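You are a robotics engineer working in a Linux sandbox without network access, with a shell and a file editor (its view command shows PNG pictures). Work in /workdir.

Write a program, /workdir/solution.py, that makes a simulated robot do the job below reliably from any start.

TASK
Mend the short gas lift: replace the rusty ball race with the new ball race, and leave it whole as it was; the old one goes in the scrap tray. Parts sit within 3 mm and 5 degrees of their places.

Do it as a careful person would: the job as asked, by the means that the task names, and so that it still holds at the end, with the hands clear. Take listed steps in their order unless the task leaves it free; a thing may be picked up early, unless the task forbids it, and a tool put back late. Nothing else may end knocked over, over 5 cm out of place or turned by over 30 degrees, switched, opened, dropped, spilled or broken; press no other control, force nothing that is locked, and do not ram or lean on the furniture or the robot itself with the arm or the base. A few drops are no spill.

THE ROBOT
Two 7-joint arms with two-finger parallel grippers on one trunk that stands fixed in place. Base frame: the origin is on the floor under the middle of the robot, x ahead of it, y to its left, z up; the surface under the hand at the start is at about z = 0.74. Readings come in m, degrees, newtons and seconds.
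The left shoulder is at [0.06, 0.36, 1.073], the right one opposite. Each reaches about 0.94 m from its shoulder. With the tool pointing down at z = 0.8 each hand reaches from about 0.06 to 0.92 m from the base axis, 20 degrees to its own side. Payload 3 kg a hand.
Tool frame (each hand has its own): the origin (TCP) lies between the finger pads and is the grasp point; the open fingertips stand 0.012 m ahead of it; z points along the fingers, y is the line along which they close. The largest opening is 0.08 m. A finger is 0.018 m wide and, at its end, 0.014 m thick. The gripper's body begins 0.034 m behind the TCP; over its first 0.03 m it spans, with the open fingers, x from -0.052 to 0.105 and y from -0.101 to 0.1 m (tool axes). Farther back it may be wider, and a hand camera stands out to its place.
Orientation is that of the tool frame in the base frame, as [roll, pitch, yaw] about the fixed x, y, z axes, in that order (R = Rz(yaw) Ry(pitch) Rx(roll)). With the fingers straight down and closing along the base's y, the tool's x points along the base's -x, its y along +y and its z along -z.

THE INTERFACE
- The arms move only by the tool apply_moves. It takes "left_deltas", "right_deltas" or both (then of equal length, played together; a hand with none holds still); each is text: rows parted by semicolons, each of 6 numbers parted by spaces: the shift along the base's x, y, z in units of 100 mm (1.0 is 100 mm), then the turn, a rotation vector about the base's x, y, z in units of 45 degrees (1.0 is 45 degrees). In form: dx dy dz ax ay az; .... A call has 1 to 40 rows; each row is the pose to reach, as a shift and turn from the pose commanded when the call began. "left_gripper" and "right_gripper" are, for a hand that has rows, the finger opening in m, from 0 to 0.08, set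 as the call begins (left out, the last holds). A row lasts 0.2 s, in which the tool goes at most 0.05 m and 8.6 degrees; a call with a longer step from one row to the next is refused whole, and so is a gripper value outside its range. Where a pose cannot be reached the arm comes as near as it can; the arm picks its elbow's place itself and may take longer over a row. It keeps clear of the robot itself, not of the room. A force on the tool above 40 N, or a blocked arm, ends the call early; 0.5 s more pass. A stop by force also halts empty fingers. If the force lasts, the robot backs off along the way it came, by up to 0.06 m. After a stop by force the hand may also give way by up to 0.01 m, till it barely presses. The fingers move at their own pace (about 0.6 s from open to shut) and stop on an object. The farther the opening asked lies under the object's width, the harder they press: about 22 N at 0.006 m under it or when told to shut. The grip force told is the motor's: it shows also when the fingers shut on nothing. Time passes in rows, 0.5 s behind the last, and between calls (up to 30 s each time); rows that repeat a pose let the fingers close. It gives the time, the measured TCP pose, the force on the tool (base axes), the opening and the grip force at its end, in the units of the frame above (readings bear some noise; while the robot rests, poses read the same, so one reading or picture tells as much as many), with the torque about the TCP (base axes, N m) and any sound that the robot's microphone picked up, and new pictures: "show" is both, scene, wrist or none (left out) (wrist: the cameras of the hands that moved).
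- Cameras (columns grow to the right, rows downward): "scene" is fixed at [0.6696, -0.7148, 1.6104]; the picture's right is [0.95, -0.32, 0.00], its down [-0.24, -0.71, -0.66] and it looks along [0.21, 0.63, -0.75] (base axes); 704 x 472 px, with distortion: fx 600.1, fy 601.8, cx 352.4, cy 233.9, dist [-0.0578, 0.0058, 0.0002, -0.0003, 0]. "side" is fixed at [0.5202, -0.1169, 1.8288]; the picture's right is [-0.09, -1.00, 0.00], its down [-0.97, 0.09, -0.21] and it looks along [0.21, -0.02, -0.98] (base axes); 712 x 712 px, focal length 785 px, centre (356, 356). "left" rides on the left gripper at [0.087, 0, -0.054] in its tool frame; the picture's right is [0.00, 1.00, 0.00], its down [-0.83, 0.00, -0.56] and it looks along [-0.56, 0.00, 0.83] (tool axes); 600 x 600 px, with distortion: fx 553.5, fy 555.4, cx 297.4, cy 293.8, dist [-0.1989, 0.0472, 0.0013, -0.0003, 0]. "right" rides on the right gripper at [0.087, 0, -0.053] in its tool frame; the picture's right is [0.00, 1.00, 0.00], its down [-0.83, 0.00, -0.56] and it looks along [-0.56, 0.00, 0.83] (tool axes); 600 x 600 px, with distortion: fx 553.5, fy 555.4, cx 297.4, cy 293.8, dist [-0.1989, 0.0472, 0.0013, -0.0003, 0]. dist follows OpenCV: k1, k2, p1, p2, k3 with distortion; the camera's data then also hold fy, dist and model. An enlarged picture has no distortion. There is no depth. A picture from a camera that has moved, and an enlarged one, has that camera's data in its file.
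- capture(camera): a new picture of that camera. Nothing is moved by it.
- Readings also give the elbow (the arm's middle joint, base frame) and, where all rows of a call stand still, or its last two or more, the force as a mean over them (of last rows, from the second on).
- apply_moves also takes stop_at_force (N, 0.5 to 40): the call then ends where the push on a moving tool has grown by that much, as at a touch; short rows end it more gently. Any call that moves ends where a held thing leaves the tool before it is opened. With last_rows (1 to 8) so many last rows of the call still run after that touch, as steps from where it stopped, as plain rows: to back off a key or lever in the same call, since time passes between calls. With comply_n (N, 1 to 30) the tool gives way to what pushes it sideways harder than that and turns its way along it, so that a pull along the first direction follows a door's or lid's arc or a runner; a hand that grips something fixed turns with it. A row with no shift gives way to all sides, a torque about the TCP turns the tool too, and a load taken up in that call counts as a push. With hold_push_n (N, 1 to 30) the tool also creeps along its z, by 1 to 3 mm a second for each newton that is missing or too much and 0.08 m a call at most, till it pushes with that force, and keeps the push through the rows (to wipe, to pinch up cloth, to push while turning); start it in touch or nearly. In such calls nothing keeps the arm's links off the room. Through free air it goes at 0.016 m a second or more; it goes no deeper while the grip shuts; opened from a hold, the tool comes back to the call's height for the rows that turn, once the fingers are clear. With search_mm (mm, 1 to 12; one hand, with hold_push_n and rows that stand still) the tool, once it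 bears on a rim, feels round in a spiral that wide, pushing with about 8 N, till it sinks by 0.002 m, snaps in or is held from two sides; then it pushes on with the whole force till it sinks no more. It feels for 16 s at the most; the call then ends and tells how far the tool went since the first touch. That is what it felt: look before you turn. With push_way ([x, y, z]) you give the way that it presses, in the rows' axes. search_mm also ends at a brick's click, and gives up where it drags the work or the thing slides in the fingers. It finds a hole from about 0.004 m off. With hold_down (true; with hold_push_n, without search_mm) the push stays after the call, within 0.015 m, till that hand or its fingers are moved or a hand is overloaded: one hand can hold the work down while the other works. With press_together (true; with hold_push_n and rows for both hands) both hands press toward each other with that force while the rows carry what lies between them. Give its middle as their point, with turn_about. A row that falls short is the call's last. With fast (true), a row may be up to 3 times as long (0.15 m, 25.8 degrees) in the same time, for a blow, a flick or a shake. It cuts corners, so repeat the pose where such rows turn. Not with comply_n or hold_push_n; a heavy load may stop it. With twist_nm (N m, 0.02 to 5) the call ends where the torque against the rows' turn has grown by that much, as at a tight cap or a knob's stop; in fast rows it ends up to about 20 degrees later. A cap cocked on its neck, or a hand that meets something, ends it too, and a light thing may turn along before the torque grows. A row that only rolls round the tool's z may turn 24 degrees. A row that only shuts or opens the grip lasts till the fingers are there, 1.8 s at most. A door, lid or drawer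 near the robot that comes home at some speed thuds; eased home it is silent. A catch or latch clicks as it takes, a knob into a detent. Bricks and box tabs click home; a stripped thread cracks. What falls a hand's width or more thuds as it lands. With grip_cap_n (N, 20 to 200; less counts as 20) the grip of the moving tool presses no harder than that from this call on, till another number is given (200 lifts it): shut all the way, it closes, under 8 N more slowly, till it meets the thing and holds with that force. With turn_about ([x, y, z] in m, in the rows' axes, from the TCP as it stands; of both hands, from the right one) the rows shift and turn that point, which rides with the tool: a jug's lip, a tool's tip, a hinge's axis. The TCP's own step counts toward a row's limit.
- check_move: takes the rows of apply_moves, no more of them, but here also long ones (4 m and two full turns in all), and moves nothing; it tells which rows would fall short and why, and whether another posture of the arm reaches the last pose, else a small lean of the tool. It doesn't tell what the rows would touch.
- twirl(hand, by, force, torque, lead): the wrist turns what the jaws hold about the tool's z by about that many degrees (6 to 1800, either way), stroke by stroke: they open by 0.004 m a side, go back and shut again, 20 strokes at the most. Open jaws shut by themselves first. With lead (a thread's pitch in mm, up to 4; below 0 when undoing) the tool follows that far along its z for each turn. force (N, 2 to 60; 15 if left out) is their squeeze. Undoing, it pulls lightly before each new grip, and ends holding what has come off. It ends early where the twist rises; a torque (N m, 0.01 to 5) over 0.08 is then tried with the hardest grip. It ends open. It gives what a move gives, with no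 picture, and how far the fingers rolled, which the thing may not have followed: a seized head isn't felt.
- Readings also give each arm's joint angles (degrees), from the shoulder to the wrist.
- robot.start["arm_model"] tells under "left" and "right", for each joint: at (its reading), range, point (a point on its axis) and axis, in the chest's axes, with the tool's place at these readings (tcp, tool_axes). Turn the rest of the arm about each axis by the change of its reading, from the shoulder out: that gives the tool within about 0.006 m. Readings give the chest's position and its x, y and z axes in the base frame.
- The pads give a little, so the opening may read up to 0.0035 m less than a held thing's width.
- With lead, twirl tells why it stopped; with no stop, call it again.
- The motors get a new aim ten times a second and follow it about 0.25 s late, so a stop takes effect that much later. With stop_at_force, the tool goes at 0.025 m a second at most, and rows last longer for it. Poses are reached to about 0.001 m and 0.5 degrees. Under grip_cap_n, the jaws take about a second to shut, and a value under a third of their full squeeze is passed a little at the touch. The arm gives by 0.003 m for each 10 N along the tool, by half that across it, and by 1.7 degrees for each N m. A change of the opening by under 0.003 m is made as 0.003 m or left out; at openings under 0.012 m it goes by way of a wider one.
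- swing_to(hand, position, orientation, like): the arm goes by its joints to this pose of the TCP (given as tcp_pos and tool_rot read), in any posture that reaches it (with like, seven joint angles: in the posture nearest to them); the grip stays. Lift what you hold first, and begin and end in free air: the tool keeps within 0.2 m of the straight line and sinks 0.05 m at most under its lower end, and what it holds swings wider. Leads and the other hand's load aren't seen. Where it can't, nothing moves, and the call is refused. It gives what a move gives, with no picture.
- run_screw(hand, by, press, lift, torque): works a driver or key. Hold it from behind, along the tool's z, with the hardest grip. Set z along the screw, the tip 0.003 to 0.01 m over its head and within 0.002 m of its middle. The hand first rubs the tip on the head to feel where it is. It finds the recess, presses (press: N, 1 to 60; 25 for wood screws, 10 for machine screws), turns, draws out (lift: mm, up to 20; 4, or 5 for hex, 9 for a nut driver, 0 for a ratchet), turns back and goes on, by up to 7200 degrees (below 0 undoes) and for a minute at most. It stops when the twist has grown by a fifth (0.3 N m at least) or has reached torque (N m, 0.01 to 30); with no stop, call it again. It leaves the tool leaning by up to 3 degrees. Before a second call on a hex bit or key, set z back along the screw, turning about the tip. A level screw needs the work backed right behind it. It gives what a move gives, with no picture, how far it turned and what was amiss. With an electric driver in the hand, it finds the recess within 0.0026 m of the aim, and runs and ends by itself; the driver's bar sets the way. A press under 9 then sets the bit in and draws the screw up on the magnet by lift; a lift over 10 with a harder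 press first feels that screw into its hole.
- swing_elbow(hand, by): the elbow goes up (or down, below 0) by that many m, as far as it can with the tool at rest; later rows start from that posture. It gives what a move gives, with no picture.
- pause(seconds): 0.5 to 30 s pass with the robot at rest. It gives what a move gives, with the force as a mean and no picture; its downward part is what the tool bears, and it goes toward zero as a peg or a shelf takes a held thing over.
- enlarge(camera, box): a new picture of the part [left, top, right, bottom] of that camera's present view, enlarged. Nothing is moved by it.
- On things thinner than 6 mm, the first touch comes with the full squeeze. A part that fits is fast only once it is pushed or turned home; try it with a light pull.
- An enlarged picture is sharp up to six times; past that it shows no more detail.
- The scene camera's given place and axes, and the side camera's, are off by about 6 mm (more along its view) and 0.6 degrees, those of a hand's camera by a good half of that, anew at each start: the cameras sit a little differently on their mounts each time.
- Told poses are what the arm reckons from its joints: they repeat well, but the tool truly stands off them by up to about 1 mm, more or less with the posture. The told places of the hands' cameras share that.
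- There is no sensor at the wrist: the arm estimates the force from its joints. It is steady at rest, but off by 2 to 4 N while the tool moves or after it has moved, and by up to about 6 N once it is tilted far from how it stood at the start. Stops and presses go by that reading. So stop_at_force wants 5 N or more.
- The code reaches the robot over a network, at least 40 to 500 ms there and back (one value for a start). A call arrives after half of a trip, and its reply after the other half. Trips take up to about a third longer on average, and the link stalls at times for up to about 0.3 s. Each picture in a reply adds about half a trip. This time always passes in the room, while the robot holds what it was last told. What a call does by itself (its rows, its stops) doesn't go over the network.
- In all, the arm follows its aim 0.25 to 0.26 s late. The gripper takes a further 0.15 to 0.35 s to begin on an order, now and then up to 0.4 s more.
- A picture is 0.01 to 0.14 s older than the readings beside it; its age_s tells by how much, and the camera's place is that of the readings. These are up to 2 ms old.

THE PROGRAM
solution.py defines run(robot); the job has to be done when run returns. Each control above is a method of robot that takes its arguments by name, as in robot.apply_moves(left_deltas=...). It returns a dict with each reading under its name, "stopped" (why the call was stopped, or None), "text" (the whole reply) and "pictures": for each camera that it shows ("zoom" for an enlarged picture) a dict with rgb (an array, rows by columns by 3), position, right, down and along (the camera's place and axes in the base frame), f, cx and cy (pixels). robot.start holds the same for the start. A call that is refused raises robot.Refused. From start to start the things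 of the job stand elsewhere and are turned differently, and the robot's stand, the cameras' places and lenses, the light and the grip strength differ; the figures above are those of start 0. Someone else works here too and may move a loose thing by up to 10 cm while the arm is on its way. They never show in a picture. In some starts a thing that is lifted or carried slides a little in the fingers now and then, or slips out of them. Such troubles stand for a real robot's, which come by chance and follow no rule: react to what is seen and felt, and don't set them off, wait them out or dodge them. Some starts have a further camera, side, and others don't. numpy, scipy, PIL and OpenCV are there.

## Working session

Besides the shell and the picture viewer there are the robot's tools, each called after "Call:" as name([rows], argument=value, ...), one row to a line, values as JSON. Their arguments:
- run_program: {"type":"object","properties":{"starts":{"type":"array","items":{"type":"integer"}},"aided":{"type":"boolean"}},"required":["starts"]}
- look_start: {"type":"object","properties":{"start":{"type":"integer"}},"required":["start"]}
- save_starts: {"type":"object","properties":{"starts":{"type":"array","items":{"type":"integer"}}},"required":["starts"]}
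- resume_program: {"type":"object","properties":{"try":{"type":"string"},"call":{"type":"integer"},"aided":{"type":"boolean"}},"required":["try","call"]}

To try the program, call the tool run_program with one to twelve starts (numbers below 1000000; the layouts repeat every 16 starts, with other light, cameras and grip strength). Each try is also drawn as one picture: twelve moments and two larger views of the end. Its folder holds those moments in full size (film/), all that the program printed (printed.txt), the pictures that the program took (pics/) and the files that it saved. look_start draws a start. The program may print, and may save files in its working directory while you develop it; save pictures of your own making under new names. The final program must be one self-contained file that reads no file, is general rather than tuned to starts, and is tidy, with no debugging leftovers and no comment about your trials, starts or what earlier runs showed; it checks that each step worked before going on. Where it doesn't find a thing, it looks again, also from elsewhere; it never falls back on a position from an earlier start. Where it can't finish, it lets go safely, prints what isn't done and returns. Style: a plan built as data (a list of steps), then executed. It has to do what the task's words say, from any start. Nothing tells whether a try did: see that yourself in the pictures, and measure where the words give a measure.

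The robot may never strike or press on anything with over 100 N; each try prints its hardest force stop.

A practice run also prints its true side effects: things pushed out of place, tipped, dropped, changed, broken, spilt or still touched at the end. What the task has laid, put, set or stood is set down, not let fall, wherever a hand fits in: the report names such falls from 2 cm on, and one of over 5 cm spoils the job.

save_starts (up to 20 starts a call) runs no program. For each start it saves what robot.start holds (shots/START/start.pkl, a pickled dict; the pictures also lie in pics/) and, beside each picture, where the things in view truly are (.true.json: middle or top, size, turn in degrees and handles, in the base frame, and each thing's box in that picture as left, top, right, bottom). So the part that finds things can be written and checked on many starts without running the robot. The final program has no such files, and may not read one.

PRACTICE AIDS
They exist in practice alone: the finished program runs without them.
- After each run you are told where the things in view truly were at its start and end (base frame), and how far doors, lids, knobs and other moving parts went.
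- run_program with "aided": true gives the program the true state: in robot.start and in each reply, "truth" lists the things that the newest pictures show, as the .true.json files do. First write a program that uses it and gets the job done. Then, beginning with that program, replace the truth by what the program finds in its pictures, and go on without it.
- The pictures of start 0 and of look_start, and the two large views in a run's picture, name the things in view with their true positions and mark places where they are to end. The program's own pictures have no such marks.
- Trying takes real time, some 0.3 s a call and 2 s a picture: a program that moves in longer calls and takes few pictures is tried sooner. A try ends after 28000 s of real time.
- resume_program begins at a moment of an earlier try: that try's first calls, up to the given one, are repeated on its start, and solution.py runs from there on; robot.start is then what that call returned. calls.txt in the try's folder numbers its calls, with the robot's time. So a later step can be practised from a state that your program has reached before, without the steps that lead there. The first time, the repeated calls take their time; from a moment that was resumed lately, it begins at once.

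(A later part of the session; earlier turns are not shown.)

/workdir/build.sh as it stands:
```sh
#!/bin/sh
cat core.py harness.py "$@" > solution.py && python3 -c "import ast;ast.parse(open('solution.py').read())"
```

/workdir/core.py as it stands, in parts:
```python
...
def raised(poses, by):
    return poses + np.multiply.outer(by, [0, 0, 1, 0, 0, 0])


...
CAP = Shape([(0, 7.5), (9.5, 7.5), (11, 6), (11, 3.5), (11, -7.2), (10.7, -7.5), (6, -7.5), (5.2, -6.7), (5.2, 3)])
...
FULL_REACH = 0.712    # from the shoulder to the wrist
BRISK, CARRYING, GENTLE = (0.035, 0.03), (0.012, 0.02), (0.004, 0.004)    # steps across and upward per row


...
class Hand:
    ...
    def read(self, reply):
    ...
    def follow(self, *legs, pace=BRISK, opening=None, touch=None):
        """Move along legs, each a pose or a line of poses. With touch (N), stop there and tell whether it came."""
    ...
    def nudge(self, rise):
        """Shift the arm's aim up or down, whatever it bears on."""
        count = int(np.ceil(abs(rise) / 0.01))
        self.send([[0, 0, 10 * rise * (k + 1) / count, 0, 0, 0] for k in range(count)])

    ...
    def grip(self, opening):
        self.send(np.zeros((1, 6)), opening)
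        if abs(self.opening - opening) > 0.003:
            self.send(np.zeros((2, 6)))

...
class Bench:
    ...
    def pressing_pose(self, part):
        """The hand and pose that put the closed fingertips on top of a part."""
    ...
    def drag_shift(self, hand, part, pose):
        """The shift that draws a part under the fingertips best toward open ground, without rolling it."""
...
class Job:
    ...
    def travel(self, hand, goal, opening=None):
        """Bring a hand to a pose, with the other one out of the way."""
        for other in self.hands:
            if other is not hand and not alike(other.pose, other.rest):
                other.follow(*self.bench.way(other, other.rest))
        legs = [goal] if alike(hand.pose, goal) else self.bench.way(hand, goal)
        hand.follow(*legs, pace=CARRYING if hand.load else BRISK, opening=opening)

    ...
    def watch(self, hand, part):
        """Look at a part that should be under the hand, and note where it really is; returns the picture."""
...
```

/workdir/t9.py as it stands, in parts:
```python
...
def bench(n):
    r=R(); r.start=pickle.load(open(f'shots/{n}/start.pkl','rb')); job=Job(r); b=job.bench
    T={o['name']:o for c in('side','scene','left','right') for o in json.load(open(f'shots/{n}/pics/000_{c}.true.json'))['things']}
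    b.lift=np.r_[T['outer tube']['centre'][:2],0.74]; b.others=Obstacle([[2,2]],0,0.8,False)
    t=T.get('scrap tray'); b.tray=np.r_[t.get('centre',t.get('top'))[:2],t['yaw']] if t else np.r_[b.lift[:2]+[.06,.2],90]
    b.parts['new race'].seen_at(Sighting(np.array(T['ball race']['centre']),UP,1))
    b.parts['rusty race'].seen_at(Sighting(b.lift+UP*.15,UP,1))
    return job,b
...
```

```bash
cd /workdir && sed -n 520,900p core.py
```

```text
    def calibrate(self):
        """Find where the camera really sits, from the outline of the finger pads in its picture."""
        self.grip(0.04)
        pad = PAD + [0, self.opening / 2, 0]
        lines = np.vstack([pad, pad * [1, -1, 1]]) @ self.frame.T + self.pose[:3]
        shift, _, match = fit_edges(self.look(self.pose[:3], 0.038), lines, [0.011] * 3)
        if match > max(self.camera_match, GOOD_MATCH):
            self.camera_shift, self.camera_match = self.camera_shift - shift @ self.frame, match

    def posture(self, poses):
        """The wrist, the forearm's two axes and a cost that grows toward the limits of the arm, for many poses."""
        x, y, z = np.moveaxis(frames(poses), 2, 0)
        hub = poses[:, :3] - FLANGE * z
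        back = unit(self.shoulder - hub)
        for _ in range(3):
            offset = unit(back - dot(back, z) * z)
            wrist = hub + WRIST_OFFSET * offset
            reach = np.linalg.norm(wrist - self.shoulder, axis=1, keepdims=True)
            along = (UPPER_ARM ** 2 - LOWER_ARM ** 2 + reach ** 2) / (2 * reach)
            out = (wrist - self.shoulder) / reach
            rise = np.sqrt(np.maximum(UPPER_ARM ** 2 - along ** 2, 0)) + ELBOW_OFFSET
            back = unit(self.shoulder + along * out + rise * unit(UP - dot(UP, out) * out) - wrist)
        twist = np.degrees(np.arctan2(dot(offset, y), dot(offset, x)))
        cost = (np.maximum(reach - 0.67, 0) / 0.02) ** 2 + np.abs(twist) / 60
        bent_up = dot(unit(z - dot(z, back) * back), unit(UP - dot(UP, back) * back)) > 0.15
        cost[(reach > FULL_REACH) | (np.abs(wrap(twist + 45 * self.sign)) > 150) | (dot(back, z) < -0.9) | bent_up] = np.inf
        return wrist, back, -self.sign * np.cross(z, offset), cost[:, 0]

    def drawn_in(self, poses):
        """The poses, shifted toward the shoulder where they are out of reach."""
        excess = np.linalg.norm(self.posture(poses)[0] - self.shoulder, axis=1, keepdims=True) - FULL_REACH + 0.012
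        return np.c_[poses[:, :2] + np.maximum(excess, 0) * unit(self.shoulder[:2] - poses[:, :2]), poses[:, 2:]]

    def balls(self, poses, opening):
        """Centres and radii of balls that make up the fingers (first), the gripper and the forearm."""
        finger = FINGER + [0, opening / 2, 0, 0]
        tool = np.vstack([finger, finger * [1, -1, 1, 1], GRIPPER])
        wrist, back, inward, _ = self.posture(poses)
        centres = np.hstack([poses[:, None, :3] + tool[:, :3] @ frames(poses).transpose(0, 2, 1),
                             wrist[:, None] + FOREARM[:, :1] * back[:, None] + FOREARM[:, 1:2] * inward[:, None]])
        return centres, np.r_[tool[:, 3], FOREARM[:, 2]]


# ---------------------------------------------------------------- the bench

WORK_AREA = 0.38    # radius round the lift


class Bench:
    """What is known of the work area, and the choice of poses and ways in it."""

    def __init__(self, hands):
        self.hands = hands
        self.parts = make_parts()
        self.table = 0.74
        self.lift = None        # foot of the rod's axis, on the table
        self.tray = None        # (x, y, yaw)
        self.top = self.bare = self.foreign = self.others = None
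        self.bad_spots = []

    def map_table(self, views):
        """Mark the table's top, where it is bare, and the things on it that reach beyond the work area."""
        self.bare = np.zeros(GRID.shape[:2], bool)
        for view in views:
            plain = (view.roughness() < SMOOTH) & (np.linalg.norm(view.colours()[..., :2], axis=2) < 0.1)
            labels, count = ndimage.label(ndimage.binary_opening(plain, iterations=2))
            if count:
                largest = labels == np.bincount(labels.ravel())[1:].argmax() + 1
                self.bare |= view.overhead(ndimage.binary_closing(largest, iterations=3), self.table) > 0.5
        self.top = np.cumsum(self.bare, axis=0) > 0
        things = self.top & ~self.bare
        cores, _ = ndimage.label(inland(things) > 0.025)
        distant = (cores > 0) & np.isin(cores, cores[apart(GRID, self.lift) > WORK_AREA])
        self.foreign = things & (inland(~distant) < 0.04)
        self.others = Obstacle(GRID[::5, ::5][self.foreign[::5, ::5]], 0.0, self.table + 0.15, sure=False)

    def colour_map(self, view, colour, height, size):
        """How far a patch of that size, at that height over each place, has the colour."""
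        return cv2.blur(view.overhead(view.likeness(COLOURS[colour]), self.table + height), (int(size / CELL),) * 2)

    def peak(self, score, least):
        return np.r_[GRID.reshape(-1, 2)[score.argmax()], self.table] if score.max() > least else None

    def find_lift(self, views):
        """The lift is the red cap that stands over a blue plate."""
        top = self.parts["cap"].seat + 0.004
        self.lift = self.peak(sum(self.colour_map(view, "blue", PLATE_HEIGHT, 0.1) * self.colour_map(view, "red", top, 0.02)
                                  for view in views), 0.1)
        if self.lift is not None:
            for name, part in self.parts.items():
                if name != "new race":
                    part.middle, part.lost = self.lift + part.seat * UP, False

    def find_new_race(self, views):
        green = sum(self.colour_map(view, "green", 0.014, 0.024) for view in views)
        spot = self.peak(green * (apart(GRID, self.lift) < WORK_AREA), 0.3)
        if spot is not None:
            self.parts["new race"].seen_at(Sighting(spot + 0.012 * UP, UP, 0.0))

    def refine_lift(self, part):
        """A part seen in its seat tells more exactly where the rod and the table are."""
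        foot, trust = part.middle - part.seat * UP, 0.8 if part.shape is CAP else 0.4
        if part.axis[2] > 0.995 and abs(foot[2] - self.table) < (0.01 if part.shape is CAP else 0.003):
            self.table += trust * (foot[2] - self.table)
            seated = [other for other in self.parts.values() if other is not part and self.on_rod(other)]
            self.lift = np.r_[foot[:2], self.table]
            for other in seated:
                other.middle = self.lift + other.seat * UP

    def tray_rim(self, tray):
        sides = np.array([level(tray[2]), level(tray[2] + 90)]) * TRAY_HALF[:, None]
        corners = np.array([[1, 1], [-1, 1], [-1, -1], [1, -1]]) @ sides + [*tray[:2], self.table + TRAY_HEIGHT]
        return np.stack([corners, np.roll(corners, 1, 0)], 1)

    def find_tray(self, views):
        """Fit the tray's rim round the largest red patch; tells whether it was found."""
        best = GOOD_MATCH - 0.1
        found = None
        for view in views:
            spot = self.peak(self.colour_map(view, "red", TRAY_HEIGHT / 2, 0.08), 0.35)
            for yaw in (0, 60, 120) if spot is not None else ():
                shift, turn, match = fit_edges(view, self.tray_rim([*spot[:2], yaw]), [0.025, 0.025, 0.002], 30)
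                if match > best:
                    best, found = match, np.r_[spot[:2] + shift[:2], yaw + turn]
        self.tray = self.tray if found is None else found
        return found is not None

    def on_rod(self, part):
        return not part.lost and apart(part.middle, self.lift) < 0.02 and part.middle[2] > self.table + 0.08

    def is_at(self, part, place):
        if part.lost:
            return False
        if place == "tray":
            if self.tray is None or part.middle[2] > self.table + TRAY_HEIGHT:
                return False
            off = np.array([level(self.tray[2]), level(self.tray[2] + 90)])[:, :2] @ (part.middle[:2] - self.tray[:2])
            return bool((np.abs(off) < TRAY_HALF).all())
        if place == "bay":
            return (part.axis[2] > 0.99 or not part.neck) and self.crowding(part, part.middle) < 25
        return part.axis[2] > 0.995 and np.abs(part.middle - self.lift - part.seat * UP).max() < 0.003

    def obstacles(self, but=None, column=True):
        if self.lift is None:
            return []
        found = [self.others]
        if column:
            found.append(Obstacle(self.lift, COLUMN.radius, self.table + ROD_HEIGHT + 0.005))
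        if self.tray is not None:
            found.append(Obstacle(strokes(self.tray_rim(self.tray))[0], 0.003, self.table + TRAY_HEIGHT))
        return found + [part for part in self.parts.values()
                        if part is not but and not part.lost and (column or not self.on_rod(part))]

    def rate(self, hand, poses, opening, obstacles, stroke=0.0):
        """The cost of each pose: infinite out of reach or in collision, and growing near either."""
        cost = np.maximum(hand.posture(poses)[3], hand.posture(raised(poses, stroke))[3])
        cost += np.abs(poses[:, 4]) / 8 + (np.maximum(np.abs(poses[:, 4]) - 65, 0) / 4) ** 2
        cost -= 0.7 * (np.abs(wrap(poses[:, 3:] - hand.pose[3:])).max(1) < 6)
        able = np.flatnonzero(np.isfinite(cost))
        if not len(able):
            return cost
        centres, radii = hand.balls(poses[able], opening)
        finger = np.arange(len(radii)) < FINGERS
        margin, weight = np.where(finger, 0.003, 0.022), np.where(finger, 1, 10)
        over_table = np.where(finger, 1, centres[..., 2] - self.table)
        for distance, sure in [(over_table, True)] + [(o.distance(centres), o.sure) for o in obstacles]:
            lack = np.maximum(1 - (distance - radii) / margin, 0)
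            if sure:
                cost[able] += np.where(lack.max(1) > 0.8, np.inf, lack ** 2 @ weight)
            else:
                cost[able] += (lack ** 2).sum(1)
        return cost

    def orientations(self, hand, point, tilts, first_yaw=0.0, roll=0.0):
        yaws = hand.unwound(first_yaw + np.arange(0, 360, 15), point)
        return np.array([[*point, yaw, tilt, roll] for tilt in tilts for yaw in yaws])

    def grasps(self, hand, part, opening, clutter):
        """Ways to take the part, cheapest first: cost, pose and the part's place in the tool frame."""
        if part.neck and abs(part.axis[2]) < 0.7:
            return [grasp for neck in (part.neck, 0.0, -part.neck) for grasp in self.grasps_at(hand, part, neck, opening, clutter)]
        return self.grasps_at(hand, part, part.neck * np.sign(part.axis[2]), opening, clutter)

    def grasps_at(self, hand, part, neck, opening, clutter):
        spot = part.middle + neck * part.axis
        poses = self.orientations(hand, spot, range(-70, 71, 5), bearing(part.axis) if abs(part.axis[2]) < 0.99 else 0)
        poses[:, 2] = np.maximum(spot[2], part.middle[2] - part.shape.depth(part.axis) + 0.0017 - fingertip(poses)[:, 2])
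        turns = frames(poses)
        spots, axes = np.einsum("ni,nij->nj", spot - poses[:, :3], turns), part.axis @ turns
        on_rod = self.on_rod(part)
        stroke = self.clear_of_rod(part) - part.middle[2] if on_rod else 0.04
        cost = self.rate(hand, poses, opening, self.obstacles(part, not on_rod) + clutter, stroke)
        cost += (axes[:, 1] / 0.15) ** 2 + part.dislike(hand, poses)
        centres, radii = hand.balls(poses, opening)
        cost[(np.abs(axes[:, 1]) > 0.55) | ((part.distance(centres) - radii)[:, FINGERS:].min(1) < 0.003)] = np.inf
        axes = unit(axes * [1, 0, 1])    # the pads turn the part square to them
        middles = spots - neck * axes
        if part.reversible:
            axes *= np.where(axes[:, 2:] > 0, -1, 1)
        pitches = np.round(np.degrees(np.arctan2(axes[:, 0], axes[:, 2])) / 5)
        cheapest = {pitches[k]: k for k in np.argsort(-cost) if np.isfinite(cost[k])}
        return [(cost[k], poses[k], Sighting(middles[k], axes[k], 0.0)) for k in cheapest.values()]

    def clear_of_rod(self, part):
        """The height of the part's middle when it hangs well over the rod."""
        return self.table + ROD_HEIGHT + 0.016 + part.shape.height / 2

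    def release(self, hand, part, hold, place):
        """The cost and the best pose for setting down a part that sits in the hand as hold tells.

        In a bay, a part that the hand cannot turn upright may be laid on its side, or left upside down."""
        forward, sideways, upward = DOWN @ hold.axis
        pitch = np.degrees(np.arctan2(forward, upward))
        roll = np.clip(np.degrees(np.arctan2(sideways, max(upward, 0.5))), -8, 8)
        rests = {0: 0, 90: 40, -90: 40, 180: 0 if part.reversible else 80} if place == "bay" else {0: 0}
        tilts = {wrap(pitch + rest + lean): extra + (lean / 6) ** 2 for rest, extra in rests.items()
                 for lean in ((0,) if place == "rod" else (-18, -9, 0, 9, 18)) if abs(wrap(pitch + rest + lean)) < 82}
        if not tilts or (place == "tray" and self.tray is None):
            return np.inf, None
        if place == "rod":
            spots = [self.lift + (part.seat - part.shape.height / 2) * UP]
        elif place == "tray":
            spots = [np.r_[self.tray[:2], self.table + TRAY_FLOOR] + off * level(self.tray[2]) for off in (0, -0.018, 0.018)]
        else:
            spots = [np.r_[bay[:2], self.table] for bay in part.bays]
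        stroke = self.clear_of_rod(part) - self.table - part.seat if place == "rod" else 0.04
        least, best = np.inf, None
        for rank, spot in enumerate(spots):
            penalty = rank * (3 if place == "bay" else 0.5)
            if penalty - 0.7 > least:
                break
            poses = self.orientations(hand, spot, tilts, roll=roll)
            turns = frames(poses)
            poses[:, :3] += part.shape.depth(turns @ hold.axis)[:, None] * UP - turns @ hold.middle
            if place != "rod":
                poses[:, 2] = np.maximum(poses[:, 2], spot[2] - fingertip(poses)[:, 2])
            cost = self.rate(hand, poses, 2 * part.shape.radius + 0.012, self.obstacles(part, place != "rod"), stroke)
            cost += penalty + np.array([tilts[tilt] for tilt in poses[:, 4]]) + part.dislike(hand, poses)
            if cost.min() < least:
                least, best = cost.min(), poses[cost.argmin()]
        return least, best

    def plan(self, part, place, opening, clutter):
        """The hand, grasp and hold that serve best to bring the part to the place or, failing that, to its bay."""
        grasps = [(*grasp, hand) for hand in self.hands for grasp in self.grasps(hand, part, opening, clutter)]
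        grasps.sort(key=lambda grasp: grasp[0])
        for goal in dict.fromkeys([place, "bay"]):
            least, best = np.inf, None
            for cost, pose, hold, hand in grasps:
                if cost - 0.7 < least:
                    cost += self.release(hand, part, hold, goal)[0]
                    if cost < least:
                        least, best = cost, (hand, pose, hold)
            if best:
                return best
        return None

    def pressing_pose(self, part):
        """The hand and pose that put the closed fingertips on top of a part."""
        choices, obstacles = [], self.obstacles(part, not self.on_rod(part))
        for hand in self.hands:
            poses = self.orientations(hand, part.middle + part.shape.depth(part.axis) * UP, range(-60, 61, 5))
            poses[:, :3] -= fingertip(poses)
            cost = self.rate(hand, poses, 0.0, obstacles, 0.03) + np.abs(poses[:, 4]) / 4
            choices.append((cost.min(), hand, poses[cost.argmin()]))
        cost, hand, pose = min(choices, key=lambda choice: choice[0])
        if not np.isfinite(cost):
            raise Stuck("no hand can get at the part")
        return hand, pose

    def drag_shift(self, hand, part, pose):
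        """The shift that draws a part under the fingertips best toward open ground, without rolling it."""
        shifts = 0.05 * np.array([np.r_[level(yaw), 0, 0, 0] for yaw in range(0, 360, 20)])
        ends = part.middle + shifts[:, :3]
        cost = self.crowding(part, ends) - 600 * np.minimum(inland(self.bare), 0.04)[cells(ends)]
        cost -= 60 * (unit(shifts[:, :3]) @ part.axis) ** 2
        for share in (0.5, 1):
            cost += self.rate(hand, pose + share * shifts, 0.0, self.obstacles(part), 0.03)
        return shifts[cost.argmin()]

    def crowding(self, part, spots):
        """A cost for how near other things, and their bays, are to each spot."""
        tall = part.neck > 0
        wishes = [(self.lift, 0.13)] + [(spot, 0.08) for spot in self.bad_spots]
        if self.tray is not None:
            wishes.append((self.tray, 0.18 if tall else 0.12))
        for other in self.parts.values():
            if other is not part and other.middle is not None:
                kept = (other.bays or [])[:1] if self.on_rod(other) else [other.middle]
                wishes += [(point, 0.16 if tall or other.neck else 0.07) for point in kept]
        return sum(100 * np.maximum(1 - apart(spots, point) / wish, 0) ** 2 for point, wish in wishes)

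    def choose_bays(self, part):
        """Bare spots for the part: near the lift, away from the table's edge, easy to reach over level ground."""
        room, brink = inland(self.bare) - part.shape.radius, np.maximum(1 - inland(self.top) / 0.18, 0)
        free = (room > 0.012) & (np.indices(room.shape) % 8 == 0).all(0)
        spots = np.c_[GRID[free], np.full(free.sum(), self.table)]
        ways = np.linspace(self.lift, spots, 20)
        rolls = part.shape.height > part.shape.radius
        bumps = (room < 0) * (150 * brink + (150 if rolls else 10))
        cost = (bumps[cells(ways)] * (apart(ways, self.lift) > 0.1)).mean(0) * apart(spots, self.lift)
        cost += (32 if part.neck else 12) * brink[free]
        cost += self.crowding(part, spots) + 12 * apart(spots, self.lift) + 6 * np.maximum(1 - room[free] / 0.035, 0)
        cost += 40 * np.maximum(np.min([apart(spots, hand.shoulder) for hand in self.hands], 0) - 0.76, 0)
        grip, obstacles = (part.shape.height / 2 + part.neck + 0.01) * UP, self.obstacles(part)
        rated, part.bays = np.zeros(len(spots), bool), []
        while len(part.bays) < 5 and np.isfinite(cost).any():
            k = cost.argmin()
            if rated[k]:
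                part.bays.append(spots[k])
                cost[apart(spots, spots[k]) < 0.1] = np.inf
            else:
                poses = [self.orientations(hand, spots[k] + grip, (0, 10, 20)) for hand in self.hands]
                ease = sorted(self.rate(hand, some, 0.05, obstacles).min() for hand, some in zip(self.hands, poses))
                cost[k] += ease[0] + 0.1 * min(ease[1], 10)
                rated[k] = True

    def give_up(self, part, spots):
        """Choose other bays for the part, away from these spots."""
        self.bad_spots += spots
        self.choose_bays(part)

    def way(self, hand, goal):
        """Legs to the goal: straight up, across at the least height that clears everything, straight down."""
        count = int(max(apart(hand.pose, goal) / 0.015, np.abs(goal[3:] - hand.pose[3:]).max() / 8)) + 2
        line = np.linspace(hand.pose, goal, count)
        part, obstacles = hand.load, [o for o in self.obstacles(hand.load) if o.sure]
        if part:
            cargo = hand.hold.middle + part.spine()[:, None] * hand.hold.axis
            turns = frames(line)
            floor = self.table + 0.035 + part.shape.depth(turns @ hand.hold.axis) - (turns @ hand.hold.middle)[:, 2]
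        else:
            floor = np.maximum(line[:, 2], self.table + ROD_HEIGHT + 0.03)
        line[:, 2] = floor
        for _ in range(30):
            line = hand.drawn_in(line)
            centres, radii = hand.balls(line, max(hand.opening, 0.04))
            radii += np.where(np.arange(len(radii)) < FINGERS, 0.008, 0.018)
            if part:
                centres = np.hstack([centres, line[:, None, :3] + cargo @ turns.transpose(0, 2, 1)])
                radii = np.r_[radii, [part.shape.radius + 0.005] * len(cargo)]
            gaps = np.min([centres[..., 2] - self.table] + [o.distance(centres) for o in obstacles], 0) - radii
            line[:, 2] += 0.01 * (gaps.min(1) < 0)
        needed = ndimage.maximum_filter1d(np.where(line[:, 2] > floor, line[:, 2], 0), 3)
        bridged = np.minimum(np.maximum.accumulate(needed), np.maximum.accumulate(needed[::-1])[::-1])
        line[:, 2] = np.maximum(floor, bridged)
        line = hand.drawn_in(line)
        return line[0], line, goal


# ---------------------------------------------------------------- the job

@dataclass(eq=False)
class Lookout:
    hand: Hand
    pose: np.ndarray
    known_edges: np.ndarray = None    # the edges seen from here at the survey


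LOOKOUTS = [(0.57, 0.1, 0), (0.71, 0.2, -15), (0.57, 0.35, 0), (0.57, 0.6, 0)]    # x, y to the hand's own side, tilt
ATTEMPTS = 12


class Job:
    def __init__(self, robot):
        self.robot = robot
        self.sounds = []
        self.hands = [Hand(robot, side, self.sounds) for side in ("left", "right")]
        self.bench = Bench(self.hands)
        self.lookouts = [Lookout(hand, np.array([x, y * hand.sign, 1.1, 0, tilt, 0]))
                         for hand in self.hands for x, y, tilt in LOOKOUTS]

    # -- moving

    def travel(self, hand, goal, opening=None):
        """Bring a hand to a pose, with the other one out of the way."""
        for other in self.hands:
            if other is not hand and not alike(other.pose, other.rest):
                other.follow(*self.bench.way(other, other.rest))
        legs = [goal] if alike(hand.pose, goal) else self.bench.way(hand, goal)
```

```bash
cd /workdir && sed -n 900,1289p core.py; cat harness.py
```

```text
        legs = [goal] if alike(hand.pose, goal) else self.bench.way(hand, goal)
        hand.follow(*legs, pace=CARRYING if hand.load else BRISK, opening=opening)

    def back_off(self):
        """After a setback, a hand that is down among the things rises; an empty one first opens a little."""
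        for hand in self.hands:
            if hand.pose[2] < self.bench.table + ROD_HEIGHT + 0.025:
                if not hand.load:
                    hand.grip(min(hand.opening + 0.01, 0.07))
                hand.nudge(0.04)

    # -- looking

    def visit(self, lookout):
        self.travel(lookout.hand, lookout.pose, 0.08)
        return lookout.hand.look()

    def nearest_lookouts(self, point):
        point = self.bench.lift if point is None else point
        return sorted(self.lookouts, key=lambda lookout: apart(lookout.pose + [0.12, 0, 0, 0, 0, 0], point))

    def watch(self, hand, part):
        """Look at a part that should be under the hand, and note where it really is; returns the picture."""
        view = hand.look(part.middle, 0.045 + 0.6 * part.neck)
        as_expected = (part.fit(view, part.middle, part.axis, shift) for shift in (0.005, (0.014, 0.014, 0.006)))
        otherwise = () if self.bench.on_rod(part) else self.resting_fits(part, view, part.middle, 0.016)
        sighting = part.best_of(view, chain(as_expected, otherwise), GOOD_MATCH)
        if not sighting:
            part.lost = True
            raise Setback("the part is not where it was")
        part.seen_at(sighting)
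        return view

    def watch_tray(self, hand):
        for rise in (0.0, 0.12):
            hand.follow(raised(hand.pose, rise), pace=CARRYING)
            if self.bench.find_tray([hand.look()]):
                return
        self.bench.tray = None

    def watch_load(self, hand):
        """Note how the part sits in the fingers, for it may have slid or swung there; returns the picture."""
        view = hand.look(hand.pose[:3] - 0.018 * UP, 0.04 + hand.load.neck / 2)
        for swing in (0, 30, -30, 60, -60):
            turn = hand.frame @ Rotation.from_euler("y", swing, degrees=True).as_matrix()
            sighting = hand.load.fit(view, hand.pose[:3] + turn @ hand.hold.middle, turn @ hand.hold.axis, 0.005)
            if sighting.match > GOOD_MATCH:
                hand.hold = Sighting((sighting.middle - hand.pose[:3]) @ hand.frame, sighting.axis @ hand.frame, sighting.match)
                break
        return view

    def resting_fits(self, part, view, spot, shift):
        """Good fits for the ways in which the part may rest on the line of sight through a spot: flat, lying, leaning."""
        others = [other.middle - view.eye for other in self.bench.parts.values() if other is not part and not other.lost]
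        lying = [level(yaw) for yaw in range(0, 180, 30)]
        leaning = [unit(level(yaw) + UP) for yaw in range(0, 360, 45)]
        for axis in [UP, *lying, *leaning]:
            height = self.bench.table + 0.006 + part.shape.depth(axis)
            middle = spot + (view.eye - spot) * (height - spot[2]) / (view.eye[2] - spot[2])
            sighting = part.fit(view, middle, axis, (shift, shift, 0.007))
            sight = unit(sighting.middle - view.eye)
            is_another = any(np.linalg.norm(np.cross(other, sight)) < 0.008 for other in others)
            if sighting.match > GOOD_MATCH and part.shape.shows_an_end(view, sighting) and not is_another:
                yield sighting

    def rod_fits(self, part, view):
        """Fits for a part that is on the rod: in its seat, or caught higher up."""
        for height in np.arange(part.seat + 0.003, part.seat + 0.045, 0.01):
            yield part.fit(view, self.bench.lift + height * UP, UP, (0.004, 0.004, 0.005))

    def suspects(self, part, lookout, view):
        """Scores and spots in a lookout's picture that have new edges and the part's colour, the likeliest first."""
        bench = self.bench
        known = view.silhouette(COLUMN, bench.lift + COLUMN.height / 2 * UP, UP)
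        for other in bench.parts.values():
            if other is not part and not other.lost:
                known |= view.silhouette(other.shape, other.middle, other.axis)
        edges = (view.roughness() > SHARP) & ~ndimage.binary_dilation(known, iterations=5)
        size = max(part.shape.radius, part.shape.height / 3)
        height = bench.table + size / 2
        fresh, old, tint = (cv2.GaussianBlur(view.overhead(image, height), (0, 0), 0.7 * size / CELL)
                            for image in (edges & ~lookout.known_edges, edges, view.likeness(COLOURS[part.colour])))
        score = (0.85 * fresh + 0.15 * old * ~bench.foreign) * (0.15 + tint) * size / 0.013
        while score.max() > 0:
            spot = np.r_[GRID.reshape(-1, 2)[score.argmax()], height]
            yield score.max(), spot
            score *= apart(GRID, spot) > 2 * size

    def search(self, part):
        """Look for a lost part from one lookout after another, first for clear signs of it and then for faint ones."""
        self.hands[0].read(self.robot.pause(seconds=2))
        by_the_rod = part.middle is not None and apart(part.middle, self.bench.lift) < 0.04
        for least, most in ((0.12, 3), (0.03, 6)):
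            for number, lookout in enumerate(self.nearest_lookouts(part.middle)):
                hand, view, sighting = lookout.hand, self.visit(lookout), None
                if by_the_rod and number < 3:
                    closer = hand.look(self.bench.lift + (part.seat + 0.015) * UP, 0.035 + part.neck)
                    sighting = part.best_of(closer, self.rod_fits(part, closer), CLEAR_MATCH)
                for score, spot in islice(self.suspects(part, lookout, view), most):
                    if not sighting and score > least:
                        closer = hand.look(spot, 0.035 + 1.5 * part.neck)
                        fits = self.resting_fits(part, closer, spot, 0.012 + part.neck / 3)
                        sighting = part.best_of(closer, fits, CLEAR_MATCH)
                if sighting:
                    part.seen_at(sighting)
                    return
        raise Stuck("the part is nowhere to be seen")

    def search_tray(self):
        if not any(self.bench.find_tray([self.visit(lookout)]) for lookout in self.nearest_lookouts(self.bench.tray)):
            raise Stuck("the scrap tray is nowhere to be seen")

    # -- taking and putting

    def low_things(self, part, view):
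        """Pins, edges and the like round a part that lies on the bench, as obstacles for the fingertips."""
        ground = part.middle[2] - part.shape.depth(part.axis)
        steps = np.arange(-0.04, 0.04, 0.0015)
        grid = np.stack(np.meshgrid(steps, steps), -1) + part.middle[:2]
        own = ndimage.binary_dilation(view.silhouette(part.shape, part.middle, part.axis), iterations=14)
        labels, _ = ndimage.label((view.roughness() > 0.6 * SHARP) & ~own)
        marked = view.overhead((labels > 0) & (np.bincount(labels.ravel())[labels] > 40), ground + 0.003, grid) > 0.5
        return [Obstacle(grid[marked], 0.0, ground + 0.007, sure=False)] if marked.any() else []

    def approach(self, part, place):
        """Hover over the best grasp till a look from there confirms it; returns hand, grasp and hold, if there is any."""
        bench, clutter, looked = self.bench, [], None
        for _ in range(6):
            on_rod = bench.on_rod(part)
            opening = 2 * part.shape.radius + (0.018 if on_rod or part.neck else 0.011)
            choice = bench.plan(part, place, opening, clutter)
            if not choice:
                return None
            hand, grasp, _ = choice
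            hover = raised(grasp, max(0.04, (bench.table + ROD_HEIGHT + 0.03 - grasp[2]) * on_rod))
            if looked is hand and alike(hand.pose, hover):
                return choice
            with part.trying(hand, grasp):
                self.travel(hand, hover, opening)
                view, looked = self.watch(hand, part), hand
            if bench.on_rod(part):
                bench.refine_lift(part)
            else:
                clutter = clutter or self.low_things(part, view)
        raise Setback("the part does not keep still")

    def drag(self, part):
        """Draw a part that cannot be grasped where it lies toward open ground, under the closed fingertips."""
        hand, pose = self.bench.pressing_pose(part)
        self.travel(hand, raised(pose, 0.05), 0.0)
        self.watch(hand, part)
        hand, pose = self.bench.pressing_pose(part)
        shift = self.bench.drag_shift(hand, part, pose)
        self.travel(hand, raised(pose, 0.05), 0.0)
        hand.follow(raised(pose, -0.008), pace=GENTLE, touch=6)
        pressed = raised(hand.pose, -0.003)
        hand.follow(pressed, pressed + shift, pace=GENTLE, touch=20)
        part.middle, part.shunned = part.middle + (hand.pose - pose)[:3] * [1, 1, 0], []
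        hand.nudge(0.055)
        self.watch(hand, part)

    def take(self, part, place):
        """Pick a part up, in a way that suits the place it is to go to; returns the hand."""
        bench, width = self.bench, 2 * part.shape.radius
        on_rod = bench.on_rod(part)
        choice = self.approach(part, place) if on_rod or part.failures() < 3 else None
        if not choice:
            if on_rod:
                raise Stuck("no hand can get at the part")
            self.drag(part)
            raise Setback("the part lay where it could not be grasped")
        hand, grasp, hold = choice
        with part.trying(hand, grasp):
            if hand.follow(np.r_[grasp[:2], hand.pose[2], grasp[3:]], grasp, pace=GENTLE, touch=7):
                hand.follow(raised(hand.pose, 0.0005))
                short = hand.pose[2] - grasp[2]
                over_middle = (hand.pose[:3] + fingertip(hand.pose) - part.middle)[2]
                if short > 0.003 and (on_rod or over_middle > 0.0012):
                    raise Setback("a finger met something")
                hold.middle -= short * UP @ hand.frame
            hand.grip(0)
            if not width - 0.0045 < hand.opening < width + 0.0025:
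                raise Setback("the fingers did not close on the part")
        hand.load, hand.hold, part.lost, part.shunned = part, hold, True, []
        rise = bench.clear_of_rod(part) - part.middle[2] if on_rod else 0.035
        hand.follow(raised(hand.pose, rise), pace=(0.002, 0.002) if on_rod and part.shape is CAP else (0.008, 0.008))
        return hand

    def thread(self, hand, pose):
        """Lower the held part over the rod, giving way sideways; tells whether it got on and near its seat."""
        engaged = ROD_HEIGHT - hand.load.seat + hand.load.shape.height / 2
        aim, near = raised(pose, -0.003), pose[2] + min(engaged - 0.0045, 0.012)
        hand.follow(np.r_[pose[:2], hand.pose[2], pose[3:]], aim, pace=GENTLE, touch=10)
        for _ in range(3):
            if hand.pose[2] < near:
                break
            pushed_to = hand.pose[:2]
            hand.follow(np.r_[2 * pushed_to - aim[:2], hand.pose[2], aim[3:]], pace=GENTLE, touch=10)
            aim[:2] = pushed_to
            hand.follow(aim, pace=(0.002, 0.002), touch=10)
        return hand.pose[2] < near

    def put(self, hand, place):
        """Set the held part down at the place or, if the hand cannot do that, in its bay; then look at it."""
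        bench, part = self.bench, hand.load
        self.watch_load(hand)
        looked = False
        for turn in range(10):
            cost, pose = bench.release(hand, part, hand.hold, place)
            if not np.isfinite(cost):
                if place == "bay":
                    bench.give_up(part, part.bays)
                place, looked = "bay", False
                continue
            rise = {"rod": bench.clear_of_rod(part) - bench.table - part.seat, "tray": 0.08, "bay": 0.035}[place]
            hover = raised(pose, rise)
            if not (looked and alike(hand.pose, hover)):
                with part.trying(hand, pose):
                    self.travel(hand, hover)
                view, looked = self.watch_load(hand), True
                if place == "rod" and not part.neck and abs(pose[4]) < 30:
                    tip = locate(view, ROD_TIP, bench.lift + ROD_HEIGHT * UP, UP, (0.003, 0.003, 0.001))
                    bench.lift[:2] = tip.middle[:2] if tip.match > GOOD_MATCH else bench.lift[:2]
                if place == "tray":
                    self.watch_tray(hand)
                continue
            if place == "rod":
                down = self.thread(hand, pose)
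                if not down and turn > 2:
                    place = "bay"
            else:
                doubt = 0.005 + 0.001 * turn
                touched = hand.follow(hover, raised(pose, -doubt - 0.002), pace=GENTLE, touch=6)
                down = touched and hand.pose[2] < pose[2] + doubt
                if not down and place == "bay":
                    bench.give_up(part, [pose[:3]])
            if down:
                break
            hand.follow(np.r_[hand.pose[:2], hover[2], hand.pose[3:]], pace=CARRYING)
            looked = False
        else:
            raise Setback("the part would not go down")
        self.let_go(hand, place)

    def let_go(self, hand, place):
        bench, part, hand.load = self.bench, hand.load, None
        part.shunned = []
        axis = hand.frame @ hand.hold.axis
        part.seen_at(Sighting(hand.pose[:3] + hand.frame @ hand.hold.middle, UP if axis[2] > 0.9 else axis, 0.0))
        hand.grip(2 * part.shape.radius + 0.012)
        rise = {"rod": max(bench.table + ROD_HEIGHT + 0.03 - hand.pose[2], 0.04), "tray": 0.08, "bay": 0.04}[place]
        hand.follow(raised(hand.pose, rise), pace=CARRYING)
        self.watch(hand, part)
        if place == "tray":
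            self.watch_tray(hand)

    # -- the steps

    def survey(self):
        """Look over the whole bench from the lookouts, and set each camera right on the way."""
        bench, views = self.bench, []
        for lookout in self.lookouts:
            view = self.visit(lookout)
            shift = lookout.hand.camera_shift
            if lookout.hand.camera_match < 0.7:
                lookout.hand.calibrate()
            view.eye += lookout.hand.frame @ (lookout.hand.camera_shift - shift)
            lookout.known_edges = ndimage.binary_dilation(view.roughness() > 0.7 * SHARP, iterations=2)
            views.append(view)
        bench.find_lift(views)
        if bench.lift is None:
            for lookout in self.lookouts:
                lookout.pose += [-0.04, 0.03, 0.04, 0, 0, 0]
            raise Setback("the lift is not in sight")
        bench.map_table(views)
        bench.find_tray(views)
        bench.find_new_race(views)
        bench.choose_bays(bench.parts["tube"])

    def bring(self, name, place):
        """Get a part to its place: "rod", "tray", or "bay" for a free spot on the table."""
        bench, part = self.bench, self.bench.parts[name]
        for _ in range(4):
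            for hand in self.hands:
                hand.straighten()
            hand = next((hand for hand in self.hands if hand.load is part), None)
            if not hand:
                if place == "tray" and bench.tray is None:
                    self.search_tray()
                if part.lost:
                    self.search(part)
                if bench.is_at(part, place):
                    return
                bench.choose_bays(part)
                hand = self.take(part, place)
            self.put(hand, place)
        if not bench.is_at(part, place):
            raise Setback("the part is not in its place")

    def clicked(self):
        """Whether the cap has snapped on since it last came off."""
        sounds = " ".join(self.sounds)
        return sounds.rfind("snap") > sounds.rfind("pop")

    def press(self, name):
        """Push the cap home with the closed fingertips, harder and harder till it clicks."""
        bench, part = self.bench, self.bench.parts[name]
        self.bring(name, "rod")
        if self.clicked():
            return
        hand, pose = bench.pressing_pose(part)
        self.travel(hand, raised(pose, 0.025))
        hand.grip(0)
        hand.follow(raised(pose, -0.004), pace=GENTLE, touch=10)
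        pushed = 0.0
        while not self.clicked() and pushed < 0.035:
            step = 0.003 if hand.force[2] < 32 else 0.01
            hand.nudge(-step)
            pushed += step
            if hand.stopped:
                break
        hand.nudge(pushed + 0.03)
        hand.grip(0.04)
        self.watch(hand, part)
        if not (self.clicked() and bench.is_at(part, "rod")):
            raise Setback("the cap did not click home")

    def recheck(self, name, place):
        """Look afresh for a part that was placed earlier, and bring it back if it has been moved."""
        self.bench.parts[name].lost = True
        if place == "tray":
            self.search_tray()
        self.bring(name, place)

    def withdraw(self):
        """Set down whatever is still held, in its bay or else right where it is, and take both hands away."""
        for hand in self.hands:
            if hand.load:
                with suppress(Setback):
                    self.put(hand, "bay")
            if hand.load:
                hand.follow(raised(hand.pose, self.bench.table - hand.pose[2]), pace=GENTLE, touch=6)
                self.let_go(hand, "bay")
            if not alike(hand.pose, hand.rest):
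                hand.follow(*self.bench.way(hand, hand.rest))

    def perform(self, action, *arguments):
        """Do one step, starting it over after each setback."""
        for attempt in range(ATTEMPTS):
            try:
                if attempt:
                    self.back_off()
                return action(self, *arguments)
            except (Setback, self.robot.Refused) as setback:
                reason = setback
        raise Stuck(reason)


PLAN = [
    ("look over the bench", Job.survey),
    ("pull the cap off", Job.bring, "cap", "bay"),
    ("take the top washer off", Job.bring, "top washer", "bay"),
    ("take the outer tube off", Job.bring, "tube", "bay"),
    ("take the upper washer off", Job.bring, "upper washer", "bay"),
    ("put the rusty race in the scrap tray", Job.bring, "rusty race", "tray"),
    ("fit the new race", Job.bring, "new race", "rod"),
    ("fit the upper washer", Job.bring, "upper washer", "rod"),
    ("fit the outer tube", Job.bring, "tube", "rod"),
    ("fit the top washer", Job.bring, "top washer", "rod"),
    ("set the cap on the rod", Job.bring, "cap", "rod"),
    ("press the cap home", Job.press, "cap"),
    ("see that the rusty race is still in the tray", Job.recheck, "rusty race", "tray"),
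]


def run(robot):
    job = Job(robot)
    for number, (words, *step) in enumerate(PLAN):
        try:
            job.perform(*step)
        except Stuck as reason:
            print(f"Could not {words}: {reason}.")
            print("Not done:", "; ".join(later[0] for later in PLAN[number:]))
            break
    else:
        print("The gas lift is whole again with the new race; the rusty one is in the scrap tray.")
    try:
        job.perform(Job.withdraw)
    except Stuck as reason:
        print(f"Could not take the hands away: {reason}.")

# ================= dev harness =================
import pickle, time, traceback, sys
np.set_printoptions(suppress=True, linewidth=220, precision=4)
_log=open('log.txt','w'); _T=[0.0]; _truth=[[]]; _views=[]; _job=[None]
def log(*a): print('%6.1f'%_T[0],*a,file=_log,flush=True)
def note(*a): log(*a); print('%6.1f'%_T[0],*a)
def _near(m):
    c=[o for o in _truth[0] if 'centre' in o and o['name']!='scrap tray']
    if not c: return ''
    o=min(c,key=lambda o:np.linalg.norm(np.array(o['centre'])-m)); return 'TRUE %s err %s tilt %s'%(o['name'],((m-o['centre'])*1000).round(1),o.get('tilt'))
class Proxy:
    def __init__(s,r): s.r=r; s.start=r.start; s.Refused=r.Refused
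    def __getattr__(s,k):
        f=getattr(s.r,k)
        def g(**kw):
            try: r=f(**kw)
            except s.Refused as e: note('REFUSED',k,str(e)[:200]); raise
            if 't' in r: _T[0]=r['t']
            if r.get('pictures') and 'truth' in r: _truth[0]=r['truth']
            if k=='apply_moves':
                sd='left' if 'left_deltas' in kw else 'right'; n=kw[sd+'_deltas'].count(';')+1
                log(' ',sd[0],'n',n,'g',kw.get(sd+'_gripper'),'f',kw.get('stop_at_force'),np.array(r[sd+'_tcp_pos']),np.array(r[sd+'_tool_rot']).round(0),'F',r[sd+'_contact_force'],'w',r[sd+'_grip_width'],'q',np.array(r[sd+'_joint angles']).round().astype(int),(r['stopped'] or '')[:90],r.get('heard',''),[v for q,v in r.items() if q.startswith('hardest')] or '')
            return r
        return g
def _wrap(cls,name,before=None,after=None):
    f=getattr(cls,name)
    def g(*a,**k):
        if before: before(*a,**k)
        t=time.process_time(); r=f(*a,**k)
        if after: after(r,time.process_time()-t,*a,**k)
        return r
    setattr(cls,name,g)
def _name(p): return next(k for k,v in _job[0].bench.parts.items() if v is p)
def _look(r,dt,h,*a):
    r.id=len(_views); _views.append(dict(jpg=cv2.imencode('.png',r.rgb.astype(np.uint8))[1],eye=r.eye.copy(),axes=r.axes,focal=r.focal,centre=r.centre,dist=r.dist,white=r.white,truth=_truth[0],pose=h.pose,side=h.side,t=_T[0],fits=[]))
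_wrap(Hand,'look',after=_look)
_locate=locate
def locate(view,shape,middle,axis,shift,lean=0.0):
    t=time.process_time(); s=_locate(view,shape,middle,axis,shift,lean); nm=next(k for k in('WASHER','RACE','CAP','TUBE','ROD_TIP') if globals()[k] is shape)
    ins=view.silhouette(shape,s.middle,s.axis); col=np.median(view.colours()[ins],0).round(2) if ins.any() else None
    _views[view.id]['fits'].append((nm,middle,axis,s.middle,s.axis,s.match))
    log('    fit v%d'%view.id,nm,s.middle,s.axis.round(2),'m %.2f'%s.match,'d',((s.middle-middle)*1000).round(1),'col',col,_near(s.middle) if s.match>0.35 and nm!='ROD_TIP' else '','%.1fs'%(time.process_time()-t)); return s
_wrap(Hand,'calibrate',after=lambda r,dt,h:log('calib',h.side,h.camera_shift*1000,h.camera_match,h.white))
_wrap(Bench,'plan',after=lambda r,dt,b,p,pl,*a:log('  plan',_name(p),pl,r and r[0].side,r and r[1],'%.1fs'%dt))
_wrap(Job,'drag',before=lambda j,p:note('DRAG',_name(p),p.middle,p.axis.round(2)),after=lambda r,dt,j,p:note('dragged',p.middle,p.axis.round(2)))
_wrap(Bench,'find_tray',after=lambda r,dt,b,v:log('  tray',r,b.tray,[(o.get('centre',o.get('top')),o.get('yaw')) for o in _truth[0] if o['name']=='scrap tray'],'%.1fs'%dt))
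_wrap(Bench,'find_new_race',after=lambda r,dt,b,v:log('  lift',b.lift,'race',b.parts['new race'].middle))
_wrap(Job,'take',before=lambda j,p,pl:log('TAKE',_name(p),pl,p.middle,p.axis))
_wrap(Job,'put',before=lambda j,h,pl:log('PUT',_name(h.load),pl,'bay',h.load.bays[0]))
_wrap(Job,'thread',after=lambda r,dt,j,h,p:log('  thread',r,((h.pose-p)[:3]*1000).round(1),h.force))
_wrap(Job,'search',before=lambda j,p:log('SEARCH',_name(p),p.middle),after=lambda r,dt,j,p:note('found',_name(p),p.middle,p.axis.round(2),'%.0fs'%dt))
_wrap(Job,'perform',before=lambda j,a,*b:(_job.__setitem__(0,j),log('==== STEP',a.__name__,b)))
_sus=Job.suspects
def _suspects(j,p,l,v):
    for sc,sp in _sus(j,p,l,v): log('   suspect v%d'%v.id,'%.3f'%sc,sp); yield sc,sp
Job.suspects=_suspects
def _init(s,*a): Exception.__init__(s,*a); note(type(s).__name__.upper(),*a)
Setback.__init__=_init; Stuck.__init__=_init
_run=run
def run(robot):
    import os; log('cwd',os.getcwd(),robot.start['left_tcp_pos'])
    try: _run(Proxy(robot))
    except Exception: note(traceback.format_exc()[-1500:])
    finally: pickle.dump(_views,open('views.pkl','wb')); note('end cpu %.0f'%time.process_time())
```

```bash
cd /workdir && cp core.py core_v6.py && python3 - <<'E'
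s=open('core.py').read()
old='''        self.travel(hand, raised(pose, 0.05), 0.0)
        self.watch(hand, part)
        hand, pose = self.bench.pressing_pose(part)
        shift = self.bench.drag_shift(hand, part, pose)
        self.travel(hand, raised(pose, 0.05), 0.0)
        hand.follow(raised(pose, -0.008), pace=GENTLE, touch=6)
'''
new='''        self.travel(hand, raised(pose, 0.05), 0.05)
        self.watch(hand, part)
        hand, pose = self.bench.pressing_pose(part)
        shift = self.bench.drag_shift(hand, part, pose)
        self.travel(hand, raised(pose, 0.05))
        hand.grip(0)
        hand.follow(raised(pose, -0.008), pace=GENTLE, touch=6)
'''
assert old in s
s=s.replace(old,new)
old='''        hand.nudge(0.055)
        self.watch(hand, part)
'''
new='''        hand.nudge(0.055)
        hand.grip(0.05)
        self.watch(hand, part)
'''
assert old in s
s=s.replace(old,new)
open('core.py','w').write(s)
E
grep -n "force\|hardest" runs/016_start223/log.txt | cut -c1-260 | head -30
```

```text
34:  56.4   l n 12 g None f 6 [0.6401 0.0923 0.7538] [180.   0. 150.] F [0.1, 1.1, 1.1] w 0.0213 q [  8  46  17 104 -22  34   9] stopped in row 12 (left hand): the force on the tool changed by as much as was asked; the   
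53:  86.0   r n 12 g None f 6 [ 0.6876 -0.324   0.7548] [-180.   -0. -180.] F [-0.1, 0.9, 0.2] w 0.026 q [ -8  43  11 106 -14  32  12] stopped in row 12 (right hand): the force on the tool changed by as much as was asked; the  
71: 113.6   r n 12 g None f 6 [ 0.7851 -0.0523  0.8379] [-180.    6. -150.] F [0.3, -0.5, 1.5] w 0.0498 q [ 10  60  20  64 -21  54   2] stopped in row 12 (right hand): the force on the tool changed by as much as was asked; the  
89: 138.9   r n 12 g None f 6 [ 0.7681 -0.3243  0.7538] [ 180.   -0. -150.] F [2.0, -0.2, -0.3] w 0.0249 q [-10  56  16  84 -20  44 -16] stopped in row 12 (right hand): the force on the tool passed its limit at 40 N (the readin  
110: 173.0   l n 24 g None f 6 [0.7232 0.174  0.7593] [180.  -0. 180.] F [-0.7, 0.7, 1.3] w 0.0244 q [ -1  52  19  90 -23  42  29] stopped in row 24 (left hand): the force on the tool changed by as much as was asked; the   
126: 194.7   r n 12 g None f 7 [ 0.868  -0.1908  0.7664] [ 180.   15. -135.] F [-0.2, -0.1, 1.2] w 0.0361 q [ -2  77  27  48 -22  48 -30] stopped in row 12 (right hand): the force on the tool changed by as much as was asked; the  
156: 237.1   r n 13 g None f 10 [ 0.6652 -0.0256  0.9075] [-180.    0. -180.] F [0.0, 0.0, 2.6] w 0.026 q [ 11  37  22  92 -16  53  38] stopped in row 13 (right hand): the force on the tool changed by as much as was asked; the  
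175: 265.6   r n 37 g None f 10 [ 0.6655 -0.0258  0.8975] [ 180.    6. -150.] F [0.0, 2.3, 0.5] w 0.0498 q [  6  37  26  98 -22  44  12] stopped in row 37 (right hand): the force on the tool changed by as much as was asked; the  
195: 291.8   r n 11 g None f 10 [ 0.6644 -0.0264  0.9183] [ 180.    0. -150.] F [3.3, 2.4, 0.7] w 0.0244 q [  9  36  24  92 -17  55   9] stopped in row 11 (right hand): the force on the tool changed by as much as was asked; the  
223: 320.5   r n 8 g None f 10 [ 0.6646 -0.0245  0.9416] [-180.    0. -120.] F [0.4, 0.3, 2.2] w 0.0 q [  6  36  29  91 -19  58 -20] stopped in row 8 (right hand): the force on the tool changed by as much as was asked; the   
```

```bash
cd /workdir && python3 - <<'E'
s=open('core.py').read()
def rep(old,new):
    global s
    assert s.count(old)==1,(old,s.count(old))
    s=s.replace(old,new)
rep('''BRISK, CARRYING, GENTLE = (0.035, 0.03), (0.012, 0.02), (0.004, 0.004)    # steps across and upward per row
''','''# Paces, as the steps across and upward per row.
BRISK, CARRYING, LIFTING, GENTLE, CREEPING = (0.035, 0.03), (0.012, 0.02), (0.008, 0.008), (0.004, 0.004), (0.002, 0.002)
''')
rep('''pace=(0.002, 0.002) if on_rod and part.shape is CAP else (0.008, 0.008))''','''pace=CREEPING if on_rod and part.shape is CAP else LIFTING)''')
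rep('''hand.follow(aim, pace=(0.002, 0.002), touch=10)''','''hand.follow(aim, pace=CREEPING, touch=10)''')
rep('''                touched = hand.follow(hover, raised(pose, -doubt - 0.002), pace=GENTLE, touch=6)
''','''                touched = (hand.follow(hover, raised(pose, 0.004), pace=GENTLE, touch=6)
                           or hand.follow(raised(pose, -doubt - 0.002), pace=CREEPING, touch=6))
''')
open('core.py','w').write(s)
E
./build.sh && wc -l solution.py
```

```text
1358 solution.py
```

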